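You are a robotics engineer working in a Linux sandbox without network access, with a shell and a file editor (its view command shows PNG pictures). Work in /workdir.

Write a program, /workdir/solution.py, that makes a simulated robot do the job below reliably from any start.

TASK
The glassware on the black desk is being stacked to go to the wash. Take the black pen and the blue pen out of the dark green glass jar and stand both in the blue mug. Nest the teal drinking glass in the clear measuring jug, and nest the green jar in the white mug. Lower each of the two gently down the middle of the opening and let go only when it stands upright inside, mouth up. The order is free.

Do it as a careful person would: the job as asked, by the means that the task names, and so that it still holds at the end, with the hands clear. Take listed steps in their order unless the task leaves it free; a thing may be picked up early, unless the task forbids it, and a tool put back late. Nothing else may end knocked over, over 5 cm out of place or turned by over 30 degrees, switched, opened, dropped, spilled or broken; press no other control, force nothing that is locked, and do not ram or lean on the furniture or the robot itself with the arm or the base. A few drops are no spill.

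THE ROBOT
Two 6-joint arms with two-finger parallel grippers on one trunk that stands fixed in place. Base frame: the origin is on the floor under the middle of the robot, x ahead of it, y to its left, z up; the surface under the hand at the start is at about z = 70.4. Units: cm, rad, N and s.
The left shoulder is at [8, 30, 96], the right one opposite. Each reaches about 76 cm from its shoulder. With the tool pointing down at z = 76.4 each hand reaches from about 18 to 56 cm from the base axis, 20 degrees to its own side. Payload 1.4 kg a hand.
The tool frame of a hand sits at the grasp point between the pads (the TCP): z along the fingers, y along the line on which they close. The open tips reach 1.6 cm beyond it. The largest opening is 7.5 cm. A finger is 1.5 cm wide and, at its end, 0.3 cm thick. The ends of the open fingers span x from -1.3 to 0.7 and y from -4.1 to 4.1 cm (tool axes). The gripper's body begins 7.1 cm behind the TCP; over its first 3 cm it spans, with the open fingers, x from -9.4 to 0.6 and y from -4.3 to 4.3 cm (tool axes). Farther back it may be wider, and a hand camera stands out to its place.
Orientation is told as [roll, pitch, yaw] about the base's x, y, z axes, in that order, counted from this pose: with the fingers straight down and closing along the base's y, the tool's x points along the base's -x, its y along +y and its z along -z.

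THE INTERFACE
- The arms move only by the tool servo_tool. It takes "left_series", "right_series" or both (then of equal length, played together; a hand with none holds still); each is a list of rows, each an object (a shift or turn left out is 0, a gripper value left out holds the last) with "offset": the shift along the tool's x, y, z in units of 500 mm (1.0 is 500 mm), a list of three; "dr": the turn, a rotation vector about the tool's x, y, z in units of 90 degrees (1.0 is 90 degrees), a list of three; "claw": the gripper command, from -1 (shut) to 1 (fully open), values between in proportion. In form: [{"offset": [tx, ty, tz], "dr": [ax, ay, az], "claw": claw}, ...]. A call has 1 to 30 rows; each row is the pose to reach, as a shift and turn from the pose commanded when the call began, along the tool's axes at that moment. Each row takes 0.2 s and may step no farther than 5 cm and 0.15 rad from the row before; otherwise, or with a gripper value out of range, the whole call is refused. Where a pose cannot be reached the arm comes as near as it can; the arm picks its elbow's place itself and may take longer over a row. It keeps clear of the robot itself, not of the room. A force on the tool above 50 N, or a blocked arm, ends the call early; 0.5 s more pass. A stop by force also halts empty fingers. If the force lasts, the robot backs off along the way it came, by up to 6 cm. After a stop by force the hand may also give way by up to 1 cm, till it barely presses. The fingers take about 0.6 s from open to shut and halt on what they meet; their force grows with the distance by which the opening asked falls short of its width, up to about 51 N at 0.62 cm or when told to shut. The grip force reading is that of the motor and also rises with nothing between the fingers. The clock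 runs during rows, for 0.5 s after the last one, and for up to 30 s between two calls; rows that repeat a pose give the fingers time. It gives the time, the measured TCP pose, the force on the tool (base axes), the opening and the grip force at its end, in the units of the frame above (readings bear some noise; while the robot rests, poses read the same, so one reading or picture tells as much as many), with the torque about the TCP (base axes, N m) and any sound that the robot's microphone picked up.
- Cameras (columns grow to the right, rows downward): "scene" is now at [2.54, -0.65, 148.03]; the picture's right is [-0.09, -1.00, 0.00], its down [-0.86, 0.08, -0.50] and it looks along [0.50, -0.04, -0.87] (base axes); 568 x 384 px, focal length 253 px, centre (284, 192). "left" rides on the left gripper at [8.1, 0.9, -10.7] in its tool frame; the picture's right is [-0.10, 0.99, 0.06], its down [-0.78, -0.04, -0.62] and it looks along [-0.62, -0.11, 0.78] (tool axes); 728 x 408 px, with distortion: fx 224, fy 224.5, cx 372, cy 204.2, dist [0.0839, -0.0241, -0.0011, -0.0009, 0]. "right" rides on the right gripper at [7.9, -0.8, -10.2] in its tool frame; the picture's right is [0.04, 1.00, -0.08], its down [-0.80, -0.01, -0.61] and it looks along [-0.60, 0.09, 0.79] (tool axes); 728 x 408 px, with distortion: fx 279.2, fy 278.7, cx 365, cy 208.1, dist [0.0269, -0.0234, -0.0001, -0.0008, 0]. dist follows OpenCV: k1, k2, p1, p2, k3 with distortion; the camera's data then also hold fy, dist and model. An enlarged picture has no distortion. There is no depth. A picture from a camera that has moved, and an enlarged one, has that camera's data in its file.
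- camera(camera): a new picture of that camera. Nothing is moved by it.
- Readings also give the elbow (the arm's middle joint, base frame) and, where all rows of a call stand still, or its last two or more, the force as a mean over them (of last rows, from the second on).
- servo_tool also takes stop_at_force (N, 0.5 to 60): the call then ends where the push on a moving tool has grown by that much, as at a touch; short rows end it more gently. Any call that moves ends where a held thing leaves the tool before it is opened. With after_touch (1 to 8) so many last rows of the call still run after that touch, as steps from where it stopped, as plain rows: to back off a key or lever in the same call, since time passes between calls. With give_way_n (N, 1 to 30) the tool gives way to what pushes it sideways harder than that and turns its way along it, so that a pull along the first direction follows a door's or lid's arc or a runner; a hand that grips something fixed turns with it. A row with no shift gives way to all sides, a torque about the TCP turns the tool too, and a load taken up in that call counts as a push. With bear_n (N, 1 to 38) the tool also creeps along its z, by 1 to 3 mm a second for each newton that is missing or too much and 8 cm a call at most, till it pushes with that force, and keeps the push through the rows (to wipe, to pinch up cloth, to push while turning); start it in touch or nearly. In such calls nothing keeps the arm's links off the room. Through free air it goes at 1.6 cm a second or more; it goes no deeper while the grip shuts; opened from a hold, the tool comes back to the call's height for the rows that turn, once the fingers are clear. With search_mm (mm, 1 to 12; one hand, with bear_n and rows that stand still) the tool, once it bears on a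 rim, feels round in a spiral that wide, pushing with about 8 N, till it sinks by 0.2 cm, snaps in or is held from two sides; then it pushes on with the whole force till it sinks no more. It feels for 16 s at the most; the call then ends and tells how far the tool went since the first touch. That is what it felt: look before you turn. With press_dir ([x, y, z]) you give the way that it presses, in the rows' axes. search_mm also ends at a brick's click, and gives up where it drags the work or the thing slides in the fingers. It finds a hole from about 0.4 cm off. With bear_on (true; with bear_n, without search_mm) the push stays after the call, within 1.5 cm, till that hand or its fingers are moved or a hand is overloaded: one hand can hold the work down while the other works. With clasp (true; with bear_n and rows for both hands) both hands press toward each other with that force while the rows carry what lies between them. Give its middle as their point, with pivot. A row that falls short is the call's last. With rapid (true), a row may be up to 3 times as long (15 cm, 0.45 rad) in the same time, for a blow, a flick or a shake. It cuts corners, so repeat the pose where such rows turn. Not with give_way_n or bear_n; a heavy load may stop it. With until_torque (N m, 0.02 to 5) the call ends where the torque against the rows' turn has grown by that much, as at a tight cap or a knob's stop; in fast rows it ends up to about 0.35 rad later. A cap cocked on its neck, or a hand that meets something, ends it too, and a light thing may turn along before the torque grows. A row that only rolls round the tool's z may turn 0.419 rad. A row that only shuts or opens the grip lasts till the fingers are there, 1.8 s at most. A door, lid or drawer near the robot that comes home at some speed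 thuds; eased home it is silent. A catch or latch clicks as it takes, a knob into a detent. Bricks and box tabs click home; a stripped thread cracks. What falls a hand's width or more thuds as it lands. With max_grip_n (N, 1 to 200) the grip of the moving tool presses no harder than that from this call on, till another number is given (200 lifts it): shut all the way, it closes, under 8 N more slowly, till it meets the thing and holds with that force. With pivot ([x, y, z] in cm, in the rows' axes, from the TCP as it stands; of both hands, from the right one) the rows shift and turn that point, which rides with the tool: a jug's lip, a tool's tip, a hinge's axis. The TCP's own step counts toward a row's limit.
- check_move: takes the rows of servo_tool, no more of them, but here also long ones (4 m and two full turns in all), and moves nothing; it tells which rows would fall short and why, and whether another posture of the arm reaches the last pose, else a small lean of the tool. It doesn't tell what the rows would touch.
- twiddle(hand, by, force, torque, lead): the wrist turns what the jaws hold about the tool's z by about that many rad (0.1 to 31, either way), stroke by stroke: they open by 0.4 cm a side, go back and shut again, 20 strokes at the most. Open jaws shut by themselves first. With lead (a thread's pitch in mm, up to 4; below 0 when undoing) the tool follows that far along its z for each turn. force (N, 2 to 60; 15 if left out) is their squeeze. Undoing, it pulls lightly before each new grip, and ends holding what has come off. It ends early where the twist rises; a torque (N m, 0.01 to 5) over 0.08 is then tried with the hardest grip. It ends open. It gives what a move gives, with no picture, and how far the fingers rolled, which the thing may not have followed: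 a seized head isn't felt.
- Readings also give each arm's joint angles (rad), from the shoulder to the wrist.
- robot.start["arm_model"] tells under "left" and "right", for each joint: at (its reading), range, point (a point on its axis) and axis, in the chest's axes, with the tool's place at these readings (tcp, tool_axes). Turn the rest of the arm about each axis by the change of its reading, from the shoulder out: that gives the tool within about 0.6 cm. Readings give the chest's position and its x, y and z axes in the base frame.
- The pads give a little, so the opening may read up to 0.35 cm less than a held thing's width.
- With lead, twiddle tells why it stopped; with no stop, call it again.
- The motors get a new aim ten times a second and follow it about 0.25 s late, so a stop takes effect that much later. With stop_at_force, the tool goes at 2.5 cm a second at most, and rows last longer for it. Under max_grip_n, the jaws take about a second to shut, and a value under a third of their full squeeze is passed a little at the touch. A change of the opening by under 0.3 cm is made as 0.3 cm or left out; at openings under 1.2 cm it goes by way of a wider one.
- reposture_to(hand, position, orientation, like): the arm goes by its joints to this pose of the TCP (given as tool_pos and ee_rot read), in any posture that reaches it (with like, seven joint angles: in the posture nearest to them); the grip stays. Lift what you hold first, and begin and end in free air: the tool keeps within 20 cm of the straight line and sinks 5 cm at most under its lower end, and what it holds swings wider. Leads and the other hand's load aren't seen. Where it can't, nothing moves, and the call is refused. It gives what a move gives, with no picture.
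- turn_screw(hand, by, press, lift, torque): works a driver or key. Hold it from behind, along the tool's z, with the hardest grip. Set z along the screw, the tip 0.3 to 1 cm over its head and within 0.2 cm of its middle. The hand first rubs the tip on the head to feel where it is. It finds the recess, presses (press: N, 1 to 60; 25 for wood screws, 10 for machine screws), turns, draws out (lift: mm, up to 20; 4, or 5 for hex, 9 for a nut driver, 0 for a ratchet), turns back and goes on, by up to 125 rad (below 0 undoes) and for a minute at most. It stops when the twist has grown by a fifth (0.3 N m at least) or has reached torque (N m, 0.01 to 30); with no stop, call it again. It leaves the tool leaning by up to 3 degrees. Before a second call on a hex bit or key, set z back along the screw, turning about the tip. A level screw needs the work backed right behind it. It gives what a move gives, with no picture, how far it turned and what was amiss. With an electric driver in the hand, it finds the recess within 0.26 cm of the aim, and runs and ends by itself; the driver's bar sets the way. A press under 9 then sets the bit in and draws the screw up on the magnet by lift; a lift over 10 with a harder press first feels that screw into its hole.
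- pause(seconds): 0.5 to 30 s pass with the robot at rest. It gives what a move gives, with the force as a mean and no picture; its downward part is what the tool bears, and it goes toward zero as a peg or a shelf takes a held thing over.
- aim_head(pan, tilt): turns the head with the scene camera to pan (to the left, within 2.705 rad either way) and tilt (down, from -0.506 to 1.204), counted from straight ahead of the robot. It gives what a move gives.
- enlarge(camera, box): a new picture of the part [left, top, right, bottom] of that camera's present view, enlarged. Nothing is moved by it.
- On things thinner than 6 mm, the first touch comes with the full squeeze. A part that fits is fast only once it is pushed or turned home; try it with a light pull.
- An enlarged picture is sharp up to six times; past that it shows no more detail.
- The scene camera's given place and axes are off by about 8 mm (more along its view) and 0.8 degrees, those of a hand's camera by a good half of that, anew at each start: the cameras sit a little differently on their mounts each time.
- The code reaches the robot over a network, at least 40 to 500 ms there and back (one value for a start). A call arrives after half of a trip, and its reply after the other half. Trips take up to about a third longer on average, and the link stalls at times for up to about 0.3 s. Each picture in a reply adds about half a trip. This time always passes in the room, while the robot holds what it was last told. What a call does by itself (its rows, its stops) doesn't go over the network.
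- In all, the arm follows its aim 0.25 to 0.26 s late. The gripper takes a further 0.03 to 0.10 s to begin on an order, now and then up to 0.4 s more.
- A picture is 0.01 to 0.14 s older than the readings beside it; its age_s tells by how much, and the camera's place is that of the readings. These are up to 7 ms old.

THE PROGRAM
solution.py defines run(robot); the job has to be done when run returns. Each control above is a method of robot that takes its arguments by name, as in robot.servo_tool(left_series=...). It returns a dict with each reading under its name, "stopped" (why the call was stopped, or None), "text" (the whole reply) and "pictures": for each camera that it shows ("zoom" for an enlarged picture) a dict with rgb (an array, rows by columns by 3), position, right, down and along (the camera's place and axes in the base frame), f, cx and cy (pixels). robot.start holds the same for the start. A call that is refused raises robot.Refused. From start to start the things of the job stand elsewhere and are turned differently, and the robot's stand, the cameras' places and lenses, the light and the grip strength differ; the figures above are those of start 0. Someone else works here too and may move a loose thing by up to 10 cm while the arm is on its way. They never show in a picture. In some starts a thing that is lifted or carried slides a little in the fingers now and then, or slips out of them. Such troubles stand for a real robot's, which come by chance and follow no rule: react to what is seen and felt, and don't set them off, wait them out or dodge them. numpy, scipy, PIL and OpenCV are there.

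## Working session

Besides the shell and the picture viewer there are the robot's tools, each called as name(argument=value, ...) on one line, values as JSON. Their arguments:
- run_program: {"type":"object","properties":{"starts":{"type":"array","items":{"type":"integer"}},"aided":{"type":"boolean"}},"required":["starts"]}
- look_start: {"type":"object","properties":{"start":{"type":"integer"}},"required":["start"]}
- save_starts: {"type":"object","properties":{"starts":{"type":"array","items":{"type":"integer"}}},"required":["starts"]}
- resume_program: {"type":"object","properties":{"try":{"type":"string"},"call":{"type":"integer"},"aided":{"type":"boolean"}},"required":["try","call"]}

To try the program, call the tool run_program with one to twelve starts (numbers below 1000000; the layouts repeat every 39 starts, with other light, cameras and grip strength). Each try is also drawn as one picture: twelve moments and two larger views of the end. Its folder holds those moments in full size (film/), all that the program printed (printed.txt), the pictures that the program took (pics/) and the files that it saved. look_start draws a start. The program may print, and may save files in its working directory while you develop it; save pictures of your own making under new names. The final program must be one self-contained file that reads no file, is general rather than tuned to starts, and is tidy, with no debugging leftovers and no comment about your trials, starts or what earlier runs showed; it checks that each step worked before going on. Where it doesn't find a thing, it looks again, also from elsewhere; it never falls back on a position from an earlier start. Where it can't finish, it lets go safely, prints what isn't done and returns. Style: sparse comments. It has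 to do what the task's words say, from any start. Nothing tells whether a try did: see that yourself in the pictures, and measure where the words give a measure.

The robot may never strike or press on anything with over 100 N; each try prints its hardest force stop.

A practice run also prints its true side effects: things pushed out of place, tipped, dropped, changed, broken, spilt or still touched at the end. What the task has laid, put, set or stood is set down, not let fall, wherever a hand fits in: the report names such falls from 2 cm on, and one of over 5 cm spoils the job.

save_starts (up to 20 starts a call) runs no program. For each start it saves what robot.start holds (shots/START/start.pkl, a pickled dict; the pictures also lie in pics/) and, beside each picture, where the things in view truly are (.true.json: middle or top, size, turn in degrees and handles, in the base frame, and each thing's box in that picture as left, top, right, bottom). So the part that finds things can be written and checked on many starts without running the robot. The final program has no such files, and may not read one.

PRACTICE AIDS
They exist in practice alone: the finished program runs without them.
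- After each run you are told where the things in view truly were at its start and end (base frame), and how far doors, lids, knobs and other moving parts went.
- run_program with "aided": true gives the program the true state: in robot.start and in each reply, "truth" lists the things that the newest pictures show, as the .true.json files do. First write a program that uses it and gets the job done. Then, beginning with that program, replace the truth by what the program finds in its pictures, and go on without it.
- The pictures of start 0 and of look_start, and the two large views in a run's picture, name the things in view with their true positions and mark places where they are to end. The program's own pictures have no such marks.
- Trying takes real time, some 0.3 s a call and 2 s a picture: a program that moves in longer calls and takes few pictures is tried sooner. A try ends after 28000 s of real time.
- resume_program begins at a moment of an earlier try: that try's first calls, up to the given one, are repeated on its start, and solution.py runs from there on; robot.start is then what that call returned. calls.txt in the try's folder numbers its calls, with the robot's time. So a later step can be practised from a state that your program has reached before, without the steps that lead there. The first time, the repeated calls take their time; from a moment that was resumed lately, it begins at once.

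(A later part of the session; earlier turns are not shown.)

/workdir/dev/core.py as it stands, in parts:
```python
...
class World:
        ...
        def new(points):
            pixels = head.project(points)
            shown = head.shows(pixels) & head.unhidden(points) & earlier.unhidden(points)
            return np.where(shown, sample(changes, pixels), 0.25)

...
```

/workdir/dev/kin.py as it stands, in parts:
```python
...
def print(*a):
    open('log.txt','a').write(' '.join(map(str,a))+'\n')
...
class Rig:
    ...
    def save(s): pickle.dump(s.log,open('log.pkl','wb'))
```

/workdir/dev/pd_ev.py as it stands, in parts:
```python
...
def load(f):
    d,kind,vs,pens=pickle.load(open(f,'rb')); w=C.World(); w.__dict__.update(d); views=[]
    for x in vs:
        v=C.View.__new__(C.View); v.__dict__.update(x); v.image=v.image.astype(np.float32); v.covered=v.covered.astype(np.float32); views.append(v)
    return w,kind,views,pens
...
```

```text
truly, at the end (base frame, cm): pen middle [46.7, 7.7, 85.7], turned -119.0 degrees; mug middle [42.0, 7.4, 82.2], turned -176.0 degrees; pen middle [44.1, 10.2, 85.6], turned -105.0 degrees; drinking glass middle [49.4, -8.7, 84.2], turned 126.0 degrees; measuring jug middle [48.0, -9.5, 84.5], turned -153.0 degrees; pen jar middle [46.7, 20.3, 84.2], turned 148.0 degrees; mug middle [48.4, 20.9, 82.2], turned 20.0 degrees; synthesizer high b key middle [49.4, 33.4, 88.2], turned to -0.0 degrees (shut 0.0, open 4.0); synthesizer high a key middle [49.3, 35.9, 88.2], turned to -0.0 degrees (shut 0.0, open 4.0); synthesizer high g key middle [49.2, 38.4, 88.2], turned to -0.0 degrees (shut 0.0, open 4.0); synthesizer high f key middle [49.2, 40.9, 88.2], turned to -0.0 degrees (shut 0.0, open 4.0); synthesizer high e key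 middle [49.1, 43.4, 88.2], turned to -0.0 degrees (shut 0.0, open 4.0); synthesizer high a sharp key middle [53.8, 34.8, 89.2], turned to -0.0 degrees (shut 0.0, open 4.0); synthesizer high d key middle [49.1, 45.9, 88.2], turned to -0.0 degrees (shut 0.0, open 4.0); synthesizer high g sharp key middle [53.8, 37.3, 89.2], turned to -0.0 degrees (shut 0.0, open 4.0); synthesizer high f sharp key middle [53.7, 39.8, 89.2], turned to -0.0 degrees (shut 0.0, open 4.0)
truly, parts that move: synthesizer high b key turns from 0 (shut) to 4 (open) degrees: -0 at the start, -0 to -0 on the way, -0 at the end; synthesizer high g key turns from 0 (shut) to 4 (open) degrees: -0 at the start, -0 to -0 on the way, -0 at the end; synthesizer high f key turns from 0 (shut) to 4 (open) degrees: -0 at the start, -0 to -0 on the way, -0 at the end; synthesizer high a sharp key turns from 0 (shut) to 4 (open) degrees: -0 at the start, -0 to -0 on the way, -0 at the end; synthesizer high e key turns from 0 (shut) to 4 (open) degrees: -0 at the start, -0 to -0 on the way, -0 at the end; studio rack phantom switch turns from 0 (shut) to 50 (open) degrees: -0 at the start, -0 to -0 on the way, -0 at the end; synthesizer high d key turns from 0 (shut) to 4 (open) degrees: -0 at the start, -0 to -0 on the way, -0 at the end; synthesizer high d sharp key turns from 0 (shut) to 4 (open) degrees: -0 at the start, -0 to -0 on the way, -0 at the end
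the green jar has been moved
Done.

start 136: the program ran to its end; ended at 387 s after 315 calls; force stops 0; side effects: none; picture: runs/031_start136/film.png
truly, at the start (base frame, cm): pen middle [68.4, 7.4, 76.2], turned -22.0 degrees; mug middle [55.3, 0.8, 72.9], turned 123.0 degrees; pen middle [67.8, 10.4, 76.3], turned 52.0 degrees; drinking glass middle [39.3, -32.6, 74.5], turned -58.0 degrees; measuring jug middle [42.7, -15.7, 75.2], turned 88.0 degrees; pen jar middle [67.6, 8.5, 74.1], turned -23.0 degrees; mug middle [38.5, 9.8, 72.9], turned 91.0 degrees; synthesizer mid e key middle [48.1, 45.2, 78.1], turned to -0.0 degrees (shut 0.0, open 4.0); synthesizer mid f key middle [48.0, 43.0, 78.1], turned to -0.0 degrees (shut 0.0, open 4.0); synthesizer mid d key middle [48.2, 47.4, 78.1], turned to -0.0 degrees (shut 0.0, open 4.0); synthesizer mid g key middle [48.0, 40.8, 78.1], turned to -0.0 degrees (shut 0.0, open 4.0); synthesizer mid c key middle [48.2, 49.6, 78.1], turned to -0.0 degrees (shut 0.0, open 4.0); synthesizer mid a key middle [47.9, 38.6, 78.1], turned to -0.0 degrees (shut 0.0, open 4.0); synthesizer low b key middle [48.3, 51.8, 78.1], turned to -0.0 degrees (shut 0.0, open 4.0); synthesizer mid b key middle [47.8, 36.4, 78.1], turned to -0.0 degrees (shut 0.0, open 4.0); synthesizer low a key middle [48.4, 54.0, 78.1], turned to -0.0 degrees (shut 0.0, open 4.0)
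truly, at the end (base frame, cm): pen middle [57.8, -2.7, 76.1], turned -64.0 degrees; mug middle [55.4, 0.8, 72.9], turned 123.0 degrees; pen middle [55.4, -3.1, 76.1], turned -26.0 degrees; drinking glass middle [42.7, -17.1, 74.8], turned -29.0 degrees; measuring jug middle [42.7, -15.7, 75.2], turned 88.0 degrees; pen jar middle [38.7, 7.9, 74.8], turned -43.0 degrees; mug middle [38.6, 9.7, 72.9], turned 91.0 degrees; synthesizer high g key middle [47.5, 25.4, 78.1], turned to -0.0 degrees (shut 0.0, open 4.0); synthesizer high a key middle [47.4, 23.2, 78.1], turned to -0.0 degrees (shut 0.0, open 4.0); synthesizer high f key middle [47.5, 27.6, 78.1], turned to -0.0 degrees (shut 0.0, open 4.0); synthesizer high b key middle [47.3, 21.1, 78.1], turned to -0.0 degrees (shut 0.0, open 4.0); synthesizer high e key middle [47.6, 29.8, 78.1], turned to -0.0 degrees (shut 0.0, open 4.0); synthesizer high d key middle [47.7, 32.0, 78.1], turned to -0.0 degrees (shut 0.0, open 4.0); synthesizer high c key middle [47.7, 34.2, 78.1], turned to -0.0 degrees (shut 0.0, open 4.0); synthesizer mid b key middle [47.8, 36.4, 78.1], turned to -0.0 degrees (shut 0.0, open 4.0); synthesizer high g sharp key middle [51.4, 24.2, 78.9], turned to -0.0 degrees (shut 0.0, open 4.0)
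truly, parts that move: synthesizer mid e key turns from 0 (shut) to 4 (open) degrees: -0 at the start, -0 to -0 on the way, -0 at the end; synthesizer mid f key turns from 0 (shut) to 4 (open) degrees: -0 at the start, -0 to -0 on the way, -0 at the end; synthesizer mid d key turns from 0 (shut) to 4 (open) degrees: -0 at the start, -0 to -0 on the way, -0 at the end; synthesizer mid g key turns from 0 (shut) to 4 (open) degrees: -0 at the start, -0 to -0 on the way, -0 at the end; synthesizer mid c key turns from 0 (shut) to 4 (open) degrees: -0 at the start, -0 to -0 on the way, -0 at the end; synthesizer mid a key turns from 0 (shut) to 4 (open) degrees: -0 at the start, -0 to -0 on the way, -0 at the end; synthesizer low b key turns from 0 (shut) to 4 (open) degrees: -0 at the start, -0 to -0 on the way, -0 at the end; synthesizer mid b key turns from 0 (shut) to 4 (open) degrees: -0 at the start, -0 to -0 on the way, -0 at the end
Done.

start 138: the program ran to its end; ended at 505 s after 360 calls; force stops 0; side effects: none; picture: runs/031_start138/film.png
truly, at the start (base frame, cm): pen middle [63.5, -60.3, 85.2], turned -136.0 degrees; mug middle [65.7, -39.3, 81.7], turned 28.0 degrees; pen middle [66.2, -61.0, 85.2], turned -85.0 degrees; drinking glass middle [22.7, -68.8, 84.1], turned 50.0 degrees; measuring jug middle [37.2, -55.4, 84.9], turned -45.0 degrees; pen jar middle [65.4, -60.4, 82.9], turned -166.0 degrees; mug middle [42.8, -38.1, 81.7], turned -150.0 degrees; computer mouse middle [5.4, -77.8, 79.0], turned -130.0 degrees; note block middle [24.0, -84.6, 81.1], turned 95.0 degrees; coiled data cable middle [55.3, -60.5, 77.3]; book middle [-19.4, -72.8, 73.6], turned -44.0 degrees; book middle [-19.6, -72.0, 70.3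], turned -47.0 degrees
truly, at the end (base frame, cm): pen middle [65.4, -39.9, 84.0], turned -98.0 degrees; mug middle [65.7, -39.3, 81.7], turned 28.0 degrees; pen middle [65.3, -42.4, 85.0], turned -14.0 degrees; drinking glass middle [36.0, -54.2, 84.6], turned 50.0 degrees; measuring jug middle [37.2, -55.4, 84.9], turned -45.0 degrees; pen jar middle [44.7, -37.3, 83.6], turned 179.0 degrees; mug middle [43.2, -38.2, 81.7], turned -149.0 degrees
truly, parts that move: monitor power button slides from 0 (shut) to 3 (open) mm: -0 at the start, -0 to -0 on the way, -0 at the end; synthesizer power switch turns from 0 (shut) to 50 (open) degrees: -0 at the start, -0 to -0 on the way, -0 at the end; synthesizer high b key turns from 0 (shut) to 4 (open) degrees: -0 at the start, -0 to -0 on the way, -0 at the end; synthesizer high a sharp key turns from 0 (shut) to 4 (open) degrees: -0 at the start, -0 to -0 on the way, -0 at the end; synthesizer volume knob turns from 0 (shut) to 270 (open) degrees: 0 at the start, 0 to 0 on the way, 0 at the end; synthesizer high a key turns from 0 (shut) to 4 (open) degrees: -0 at the start, -0 to -0 on the way, -0 at the end; synthesizer high g sharp key turns from 0 (shut) to 4 (open) degrees: -0 at the start, -0 to -0 on the way, -0 at the end; synthesizer tempo knob turns from 0 (shut) to 270 (open) degrees: 0 at the start, 0 to 0 on the way, 0 at the end
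the teal glass has been moved
Done.
```

```bash
cd /workdir; ls runs/031_start127 runs/031_start127/film; python3 - <<'E'
from PIL import Image
im=Image.open('/workdir/runs/031_start127/film.png'); print(im.size)
E
for s in 127 132 133; do grep -n -i -B1 -A1 "left the tool\|stop" runs/031_start$s/calls.txt | cut -c1-160 | head -4; done; head -3 runs/031_start127/calls.txt | cut -c1-200; ls runs/031_start127/pics | tail -4
```

```text
runs/031_start127:
calls.txt
film
film.png
pics
printed.txt
solution.py

runs/031_start127/film:
00_0s.png
01_20s.png
02_54s.png
03_78s.png
04_103s.png
05_147s.png
06_184s.png
07_256s.png
08_318s.png
09_395s.png
10_543s.png
11_585s.png
(1280, 1000)
1 2.8 s servo_tool
2 5.8 s servo_tool
3 8.9 s servo_tool
395_zoom.json
395_zoom.png
396_zoom.json
396_zoom.png
```

```bash
cd /workdir; python3 - <<'E'
from PIL import Image, ImageDraw
import glob
ss=[117,118,120,123,126,127,128,132,133,135,136,138]
W,H=480,400
out=Image.new('RGB',(W*4,H*3))
for i,s in enumerate(ss):
    im=Image.open(f'runs/031_start{s}/film.png').convert('RGB')
    c=im.crop((0,560,640,1000)).resize((W,H)); ImageDraw.Draw(c).text((4,H-14),str(s),fill=(255,255,0)); out.paste(c,(i%4*W,i//4*H))
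out.save('v/m.png')
E
```

```text
(no output)
```

View /workdir/runs/031_start127/film.png

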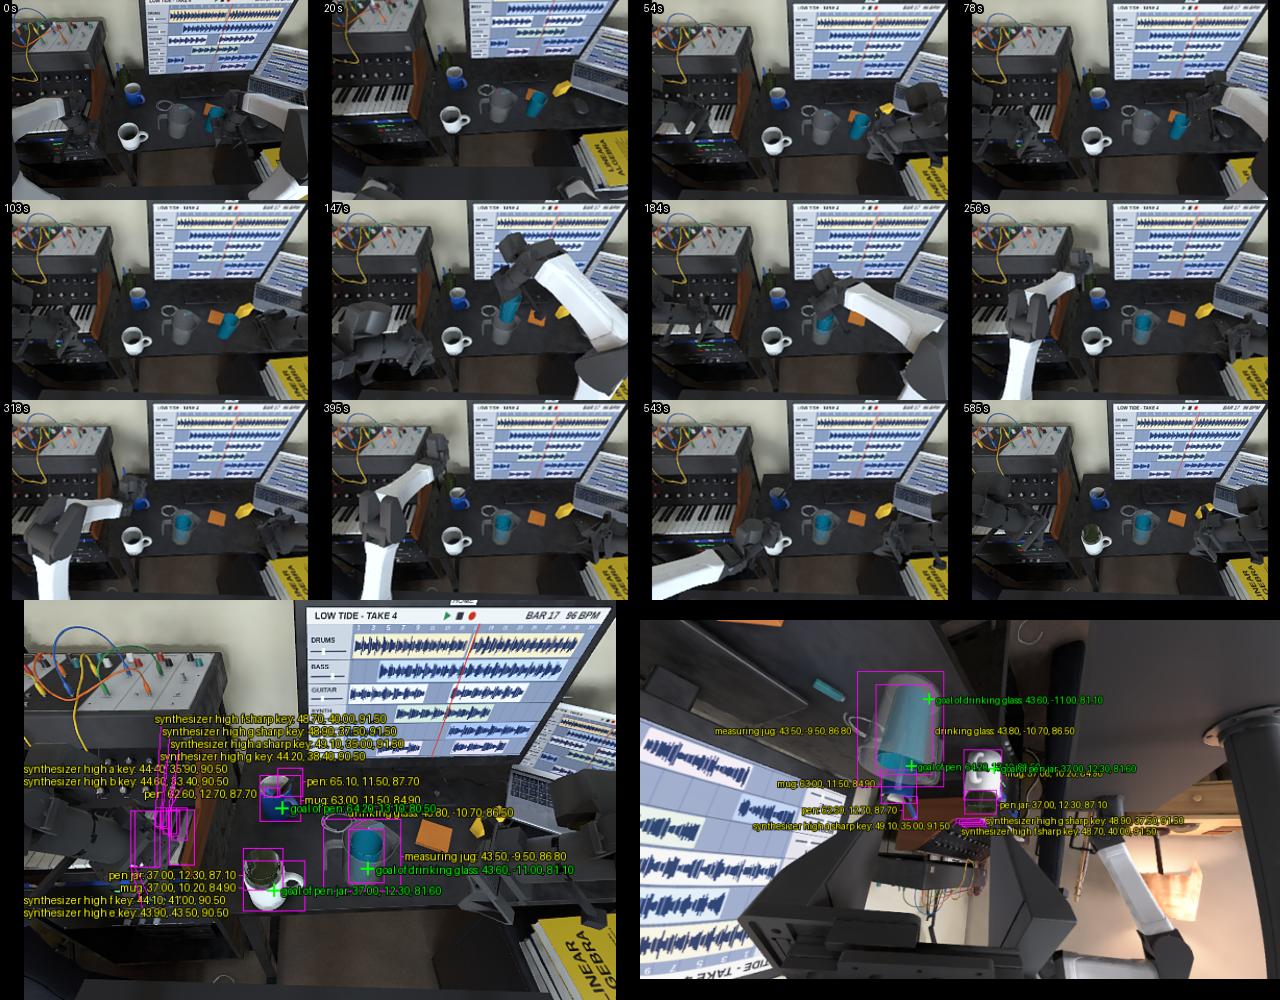

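```bash
cd /workdir; cmp solution.py runs/031_start127/solution.py && echo same; python3 - <<'E'
from PIL import Image, ImageDraw
import glob,json
ss=[117,118,120,123,126,127,128,132,133,135,136,138]
W,H=160,160
out=Image.new('RGB',(W*9,H*4))
for i,s in enumerate(ss):
    fs=[f for f in sorted(glob.glob(f'runs/031_start{s}/pics/*_zoom.json')) if json.load(open(f))['position'][2]>135][-3:]
    for j,f in enumerate(fs):
        im=Image.open(f[:-5]+'.png').convert('RGB'); w,h=im.size
        c=im.crop(((w-h)//2,0,(w+h)//2,h)).resize((W,H),Image.LANCZOS).point(lambda v:int(255*(v/255)**.7))
        ImageDraw.Draw(c).text((3,3),str(s),fill=(255,255,0)); out.paste(c,((i%3*3+j)*W,i//3*H))
out.save('v/m.png')
out=Image.new('RGB',(1280,1200))
for i,s in enumerate((132,133)): out.paste(Image.open(f'runs/031_start{s}/film.png').convert('RGB').crop((0,0,1280,600)),(0,600*i))
out.point(lambda v:int(255*(v/255)**.7)).save('v/m2.png')
E
```

```text
same
```

View /workdir/v/m.png

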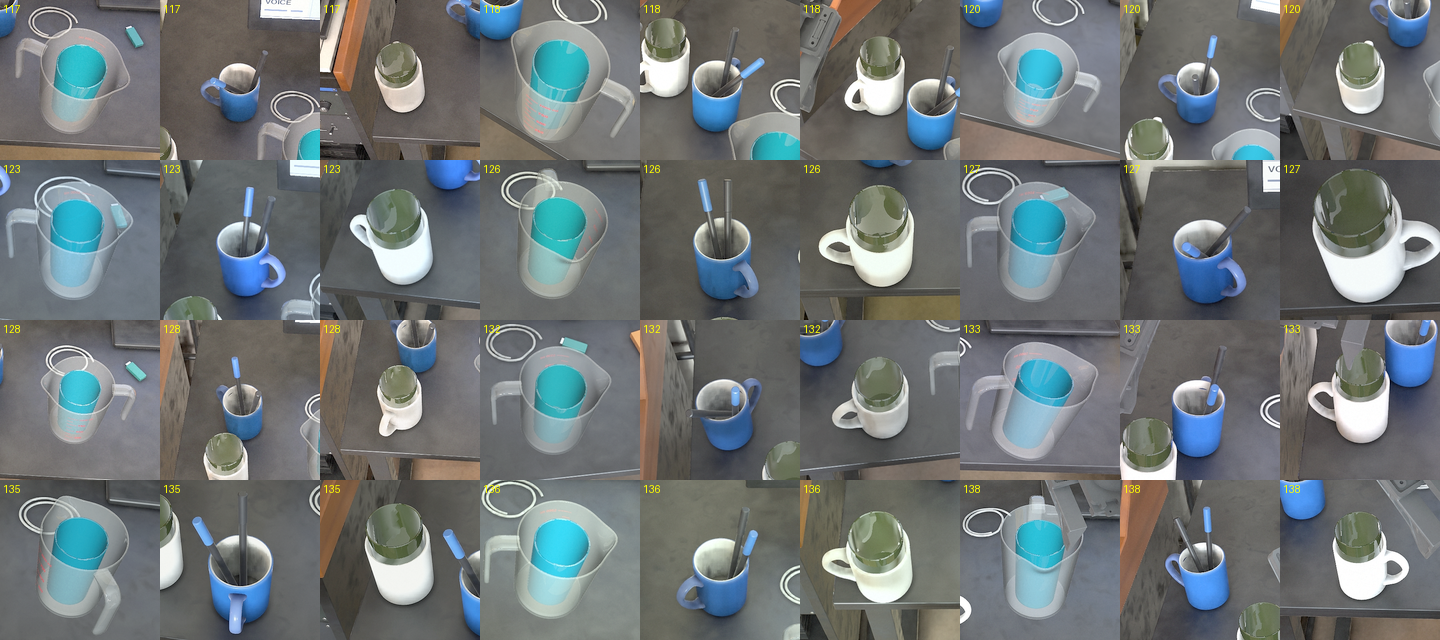

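View /workdir/v/m2.png

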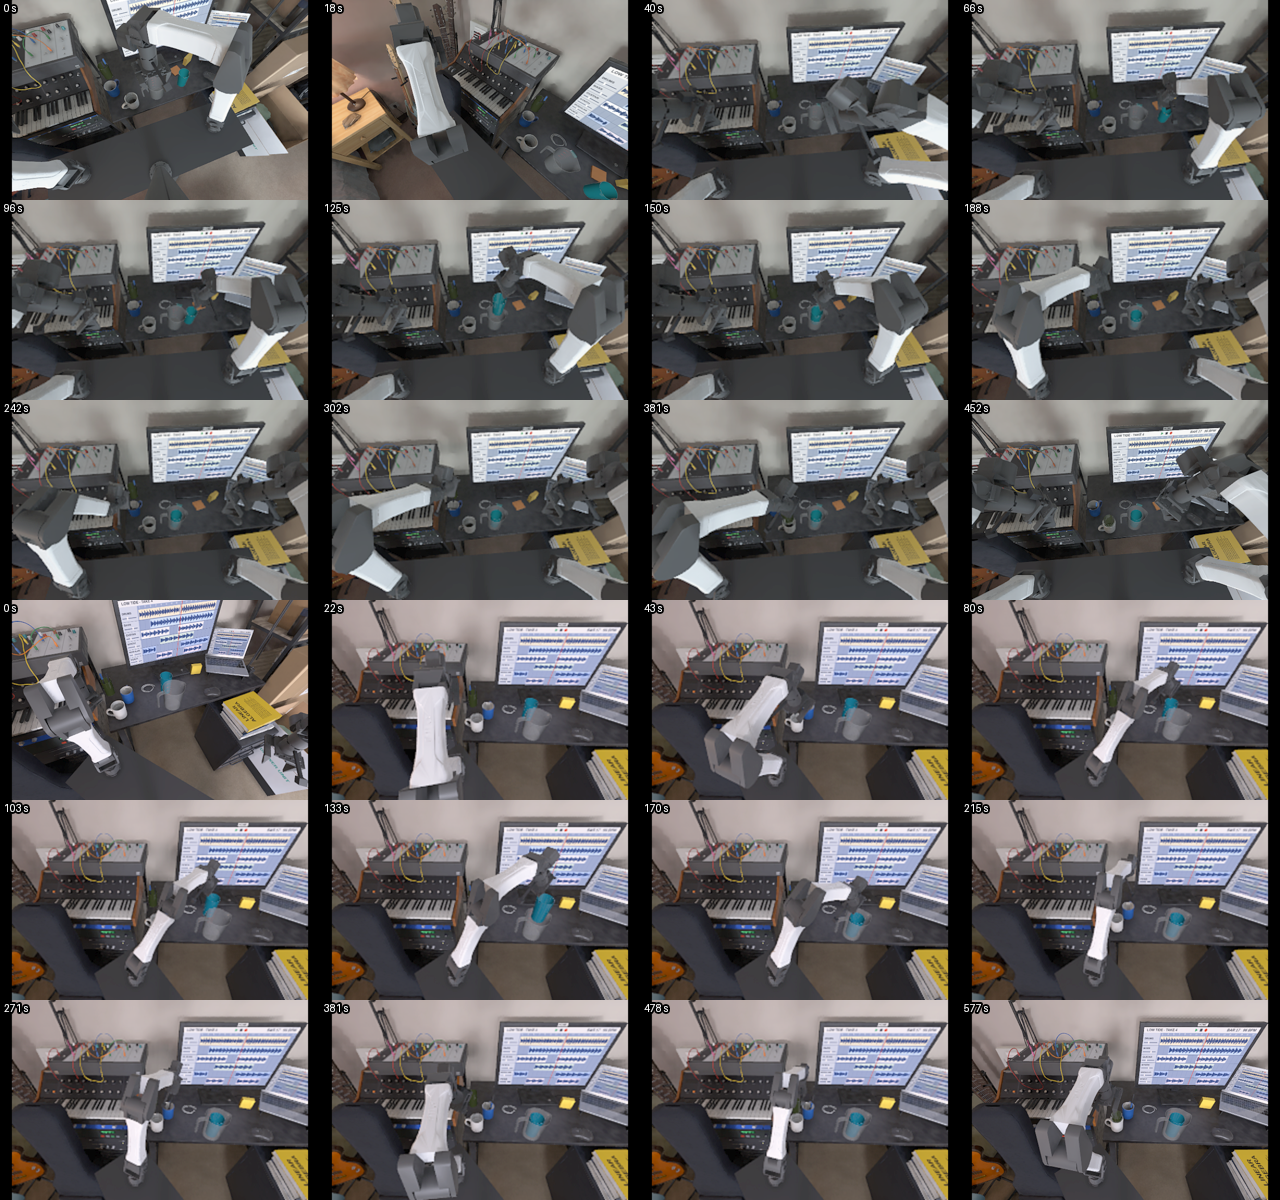

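```bash
cd /workdir; python3 - <<'E'
from PIL import Image, ImageDraw
import glob,json
calls=[l.split() for l in open('runs/031_start133/calls.txt')]
times=[c[1] for c in calls if c[3]=='enlarge']
fs=sorted(glob.glob('runs/031_start133/pics/*_zoom.json')); print(len(times),len(fs))
sel=[(t,f) for t,f in zip(times,fs) if json.load(open(f))['position'][2]>135 and 35<float(t)<135][:12]
out=Image.new('RGB',(6*200,2*136))
for i,(t,f) in enumerate(sel):
    c=Image.open(f[:-5]+'.png').convert('RGB').resize((200,136),Image.LANCZOS).point(lambda v:int(255*(v/255)**.7))
    ImageDraw.Draw(c).text((3,3),t,fill=(255,255,0)); out.paste(c,(i%6*200,i//6*136))
out.save('v/m.png')
print(' '.join(f"{c[1]}{c[3][0]}" for c in calls if 40<float(c[1])<110))
E
grep -c "open(\|truth\|pickle" solution.py
```

```text
162 162
42.8s 43.2e 45.5s 45.8e 48.6s 49.0e 51.4s 51.8e 54.3s 58.0s 60.6s 60.9e 61.4e 61.9e 62.8e 63.3e 63.8e 69.2s 70.8s 71.2e 71.8e 72.3e 74.5s 76.0s 77.4s 78.9s 80.4s 82.5s 84.6s 86.4s 87.8s 89.3s 90.7s 92.2s 93.7s 97.7s 99.4s 101.8s 102.2e 102.7e 103.3e 104.2e 104.7e 105.3e
0
```

View /workdir/v/m.png

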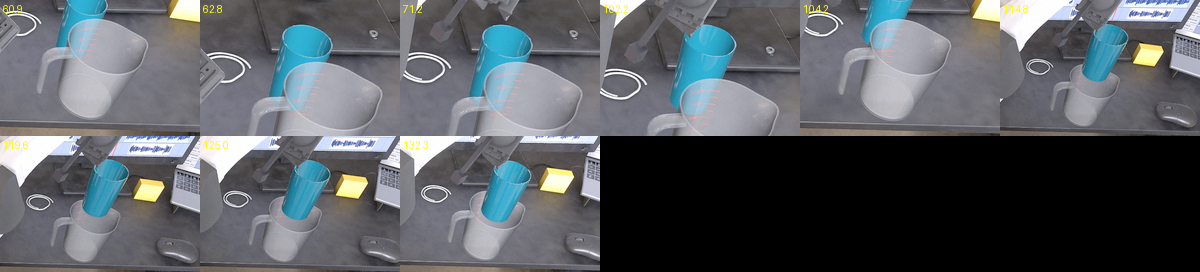

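```bash
cd /workdir; python3 - <<'E'
from PIL import Image, ImageDraw
import glob,json
calls=[l.split() for l in open('runs/031_start133/calls.txt')]
times=[c[1] for c in calls if c[3]=='enlarge']
fs=sorted(glob.glob('runs/031_start133/pics/*_zoom.json'))
sel=[(t,f) for t,f in zip(times,fs) if json.load(open(f))['position'][2]>135 and 135<float(t)<560]
out=Image.new('RGB',(8*170,-(-len(sel)//8)*115))
for i,(t,f) in enumerate(sel):
    c=Image.open(f[:-5]+'.png').convert('RGB').resize((170,115),Image.LANCZOS).point(lambda v:int(255*(v/255)**.7))
    ImageDraw.Draw(c).text((3,3),t,fill=(255,255,0)); out.paste(c,(i%8*170,i//8*115))
out.save('v/m.png')
E
```

```text
(no output)
```

View /workdir/v/m.png

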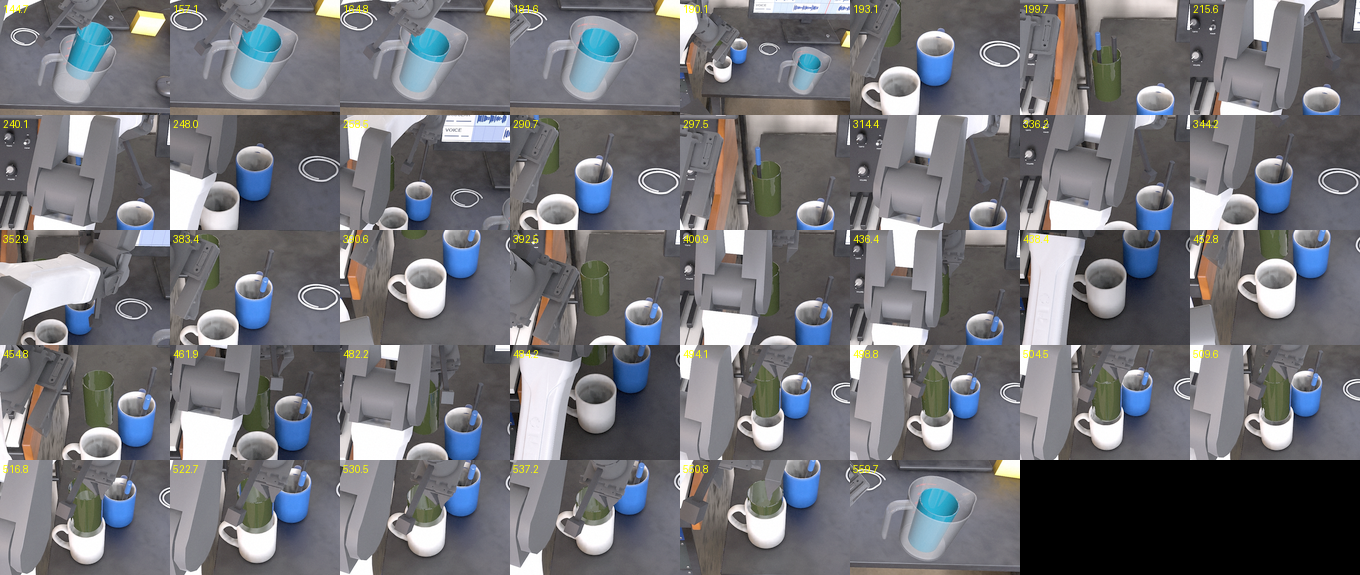

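```bash
cd /workdir && ls -l solution.py && python3 -c "import ast;t=ast.parse(open('solution.py').read());print('run' in [n.name for n in t.body if isinstance(n,ast.FunctionDef)])" && (grep -nE "open\(|pickle|truth|\blog\(" solution.py || echo "no file reads / truth / log") && wc -l solution.py
```

```text
-rw-r--r-- 1 agent agent 109547 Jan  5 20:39 solution.py
True
251:        return np.log(image.min(-1) + 12) / (0.8 if kind == 'white' else 0.3)
423:        shades, (r, g, b) = np.log(stripes + 20), np.moveaxis(stripes[1:4], -1, 0)
432:        end = saturated(norm(np.subtract(*np.split(np.log(sample(self.image, tips) + 20), 2, 1)), axis=-1))
442:        change = np.log((self.image + 20) / (sample(earlier.image, pixels) + 20))
449:        down, right = np.gradient(np.log(self.image.mean(2) + 10))
2081 solution.py
```

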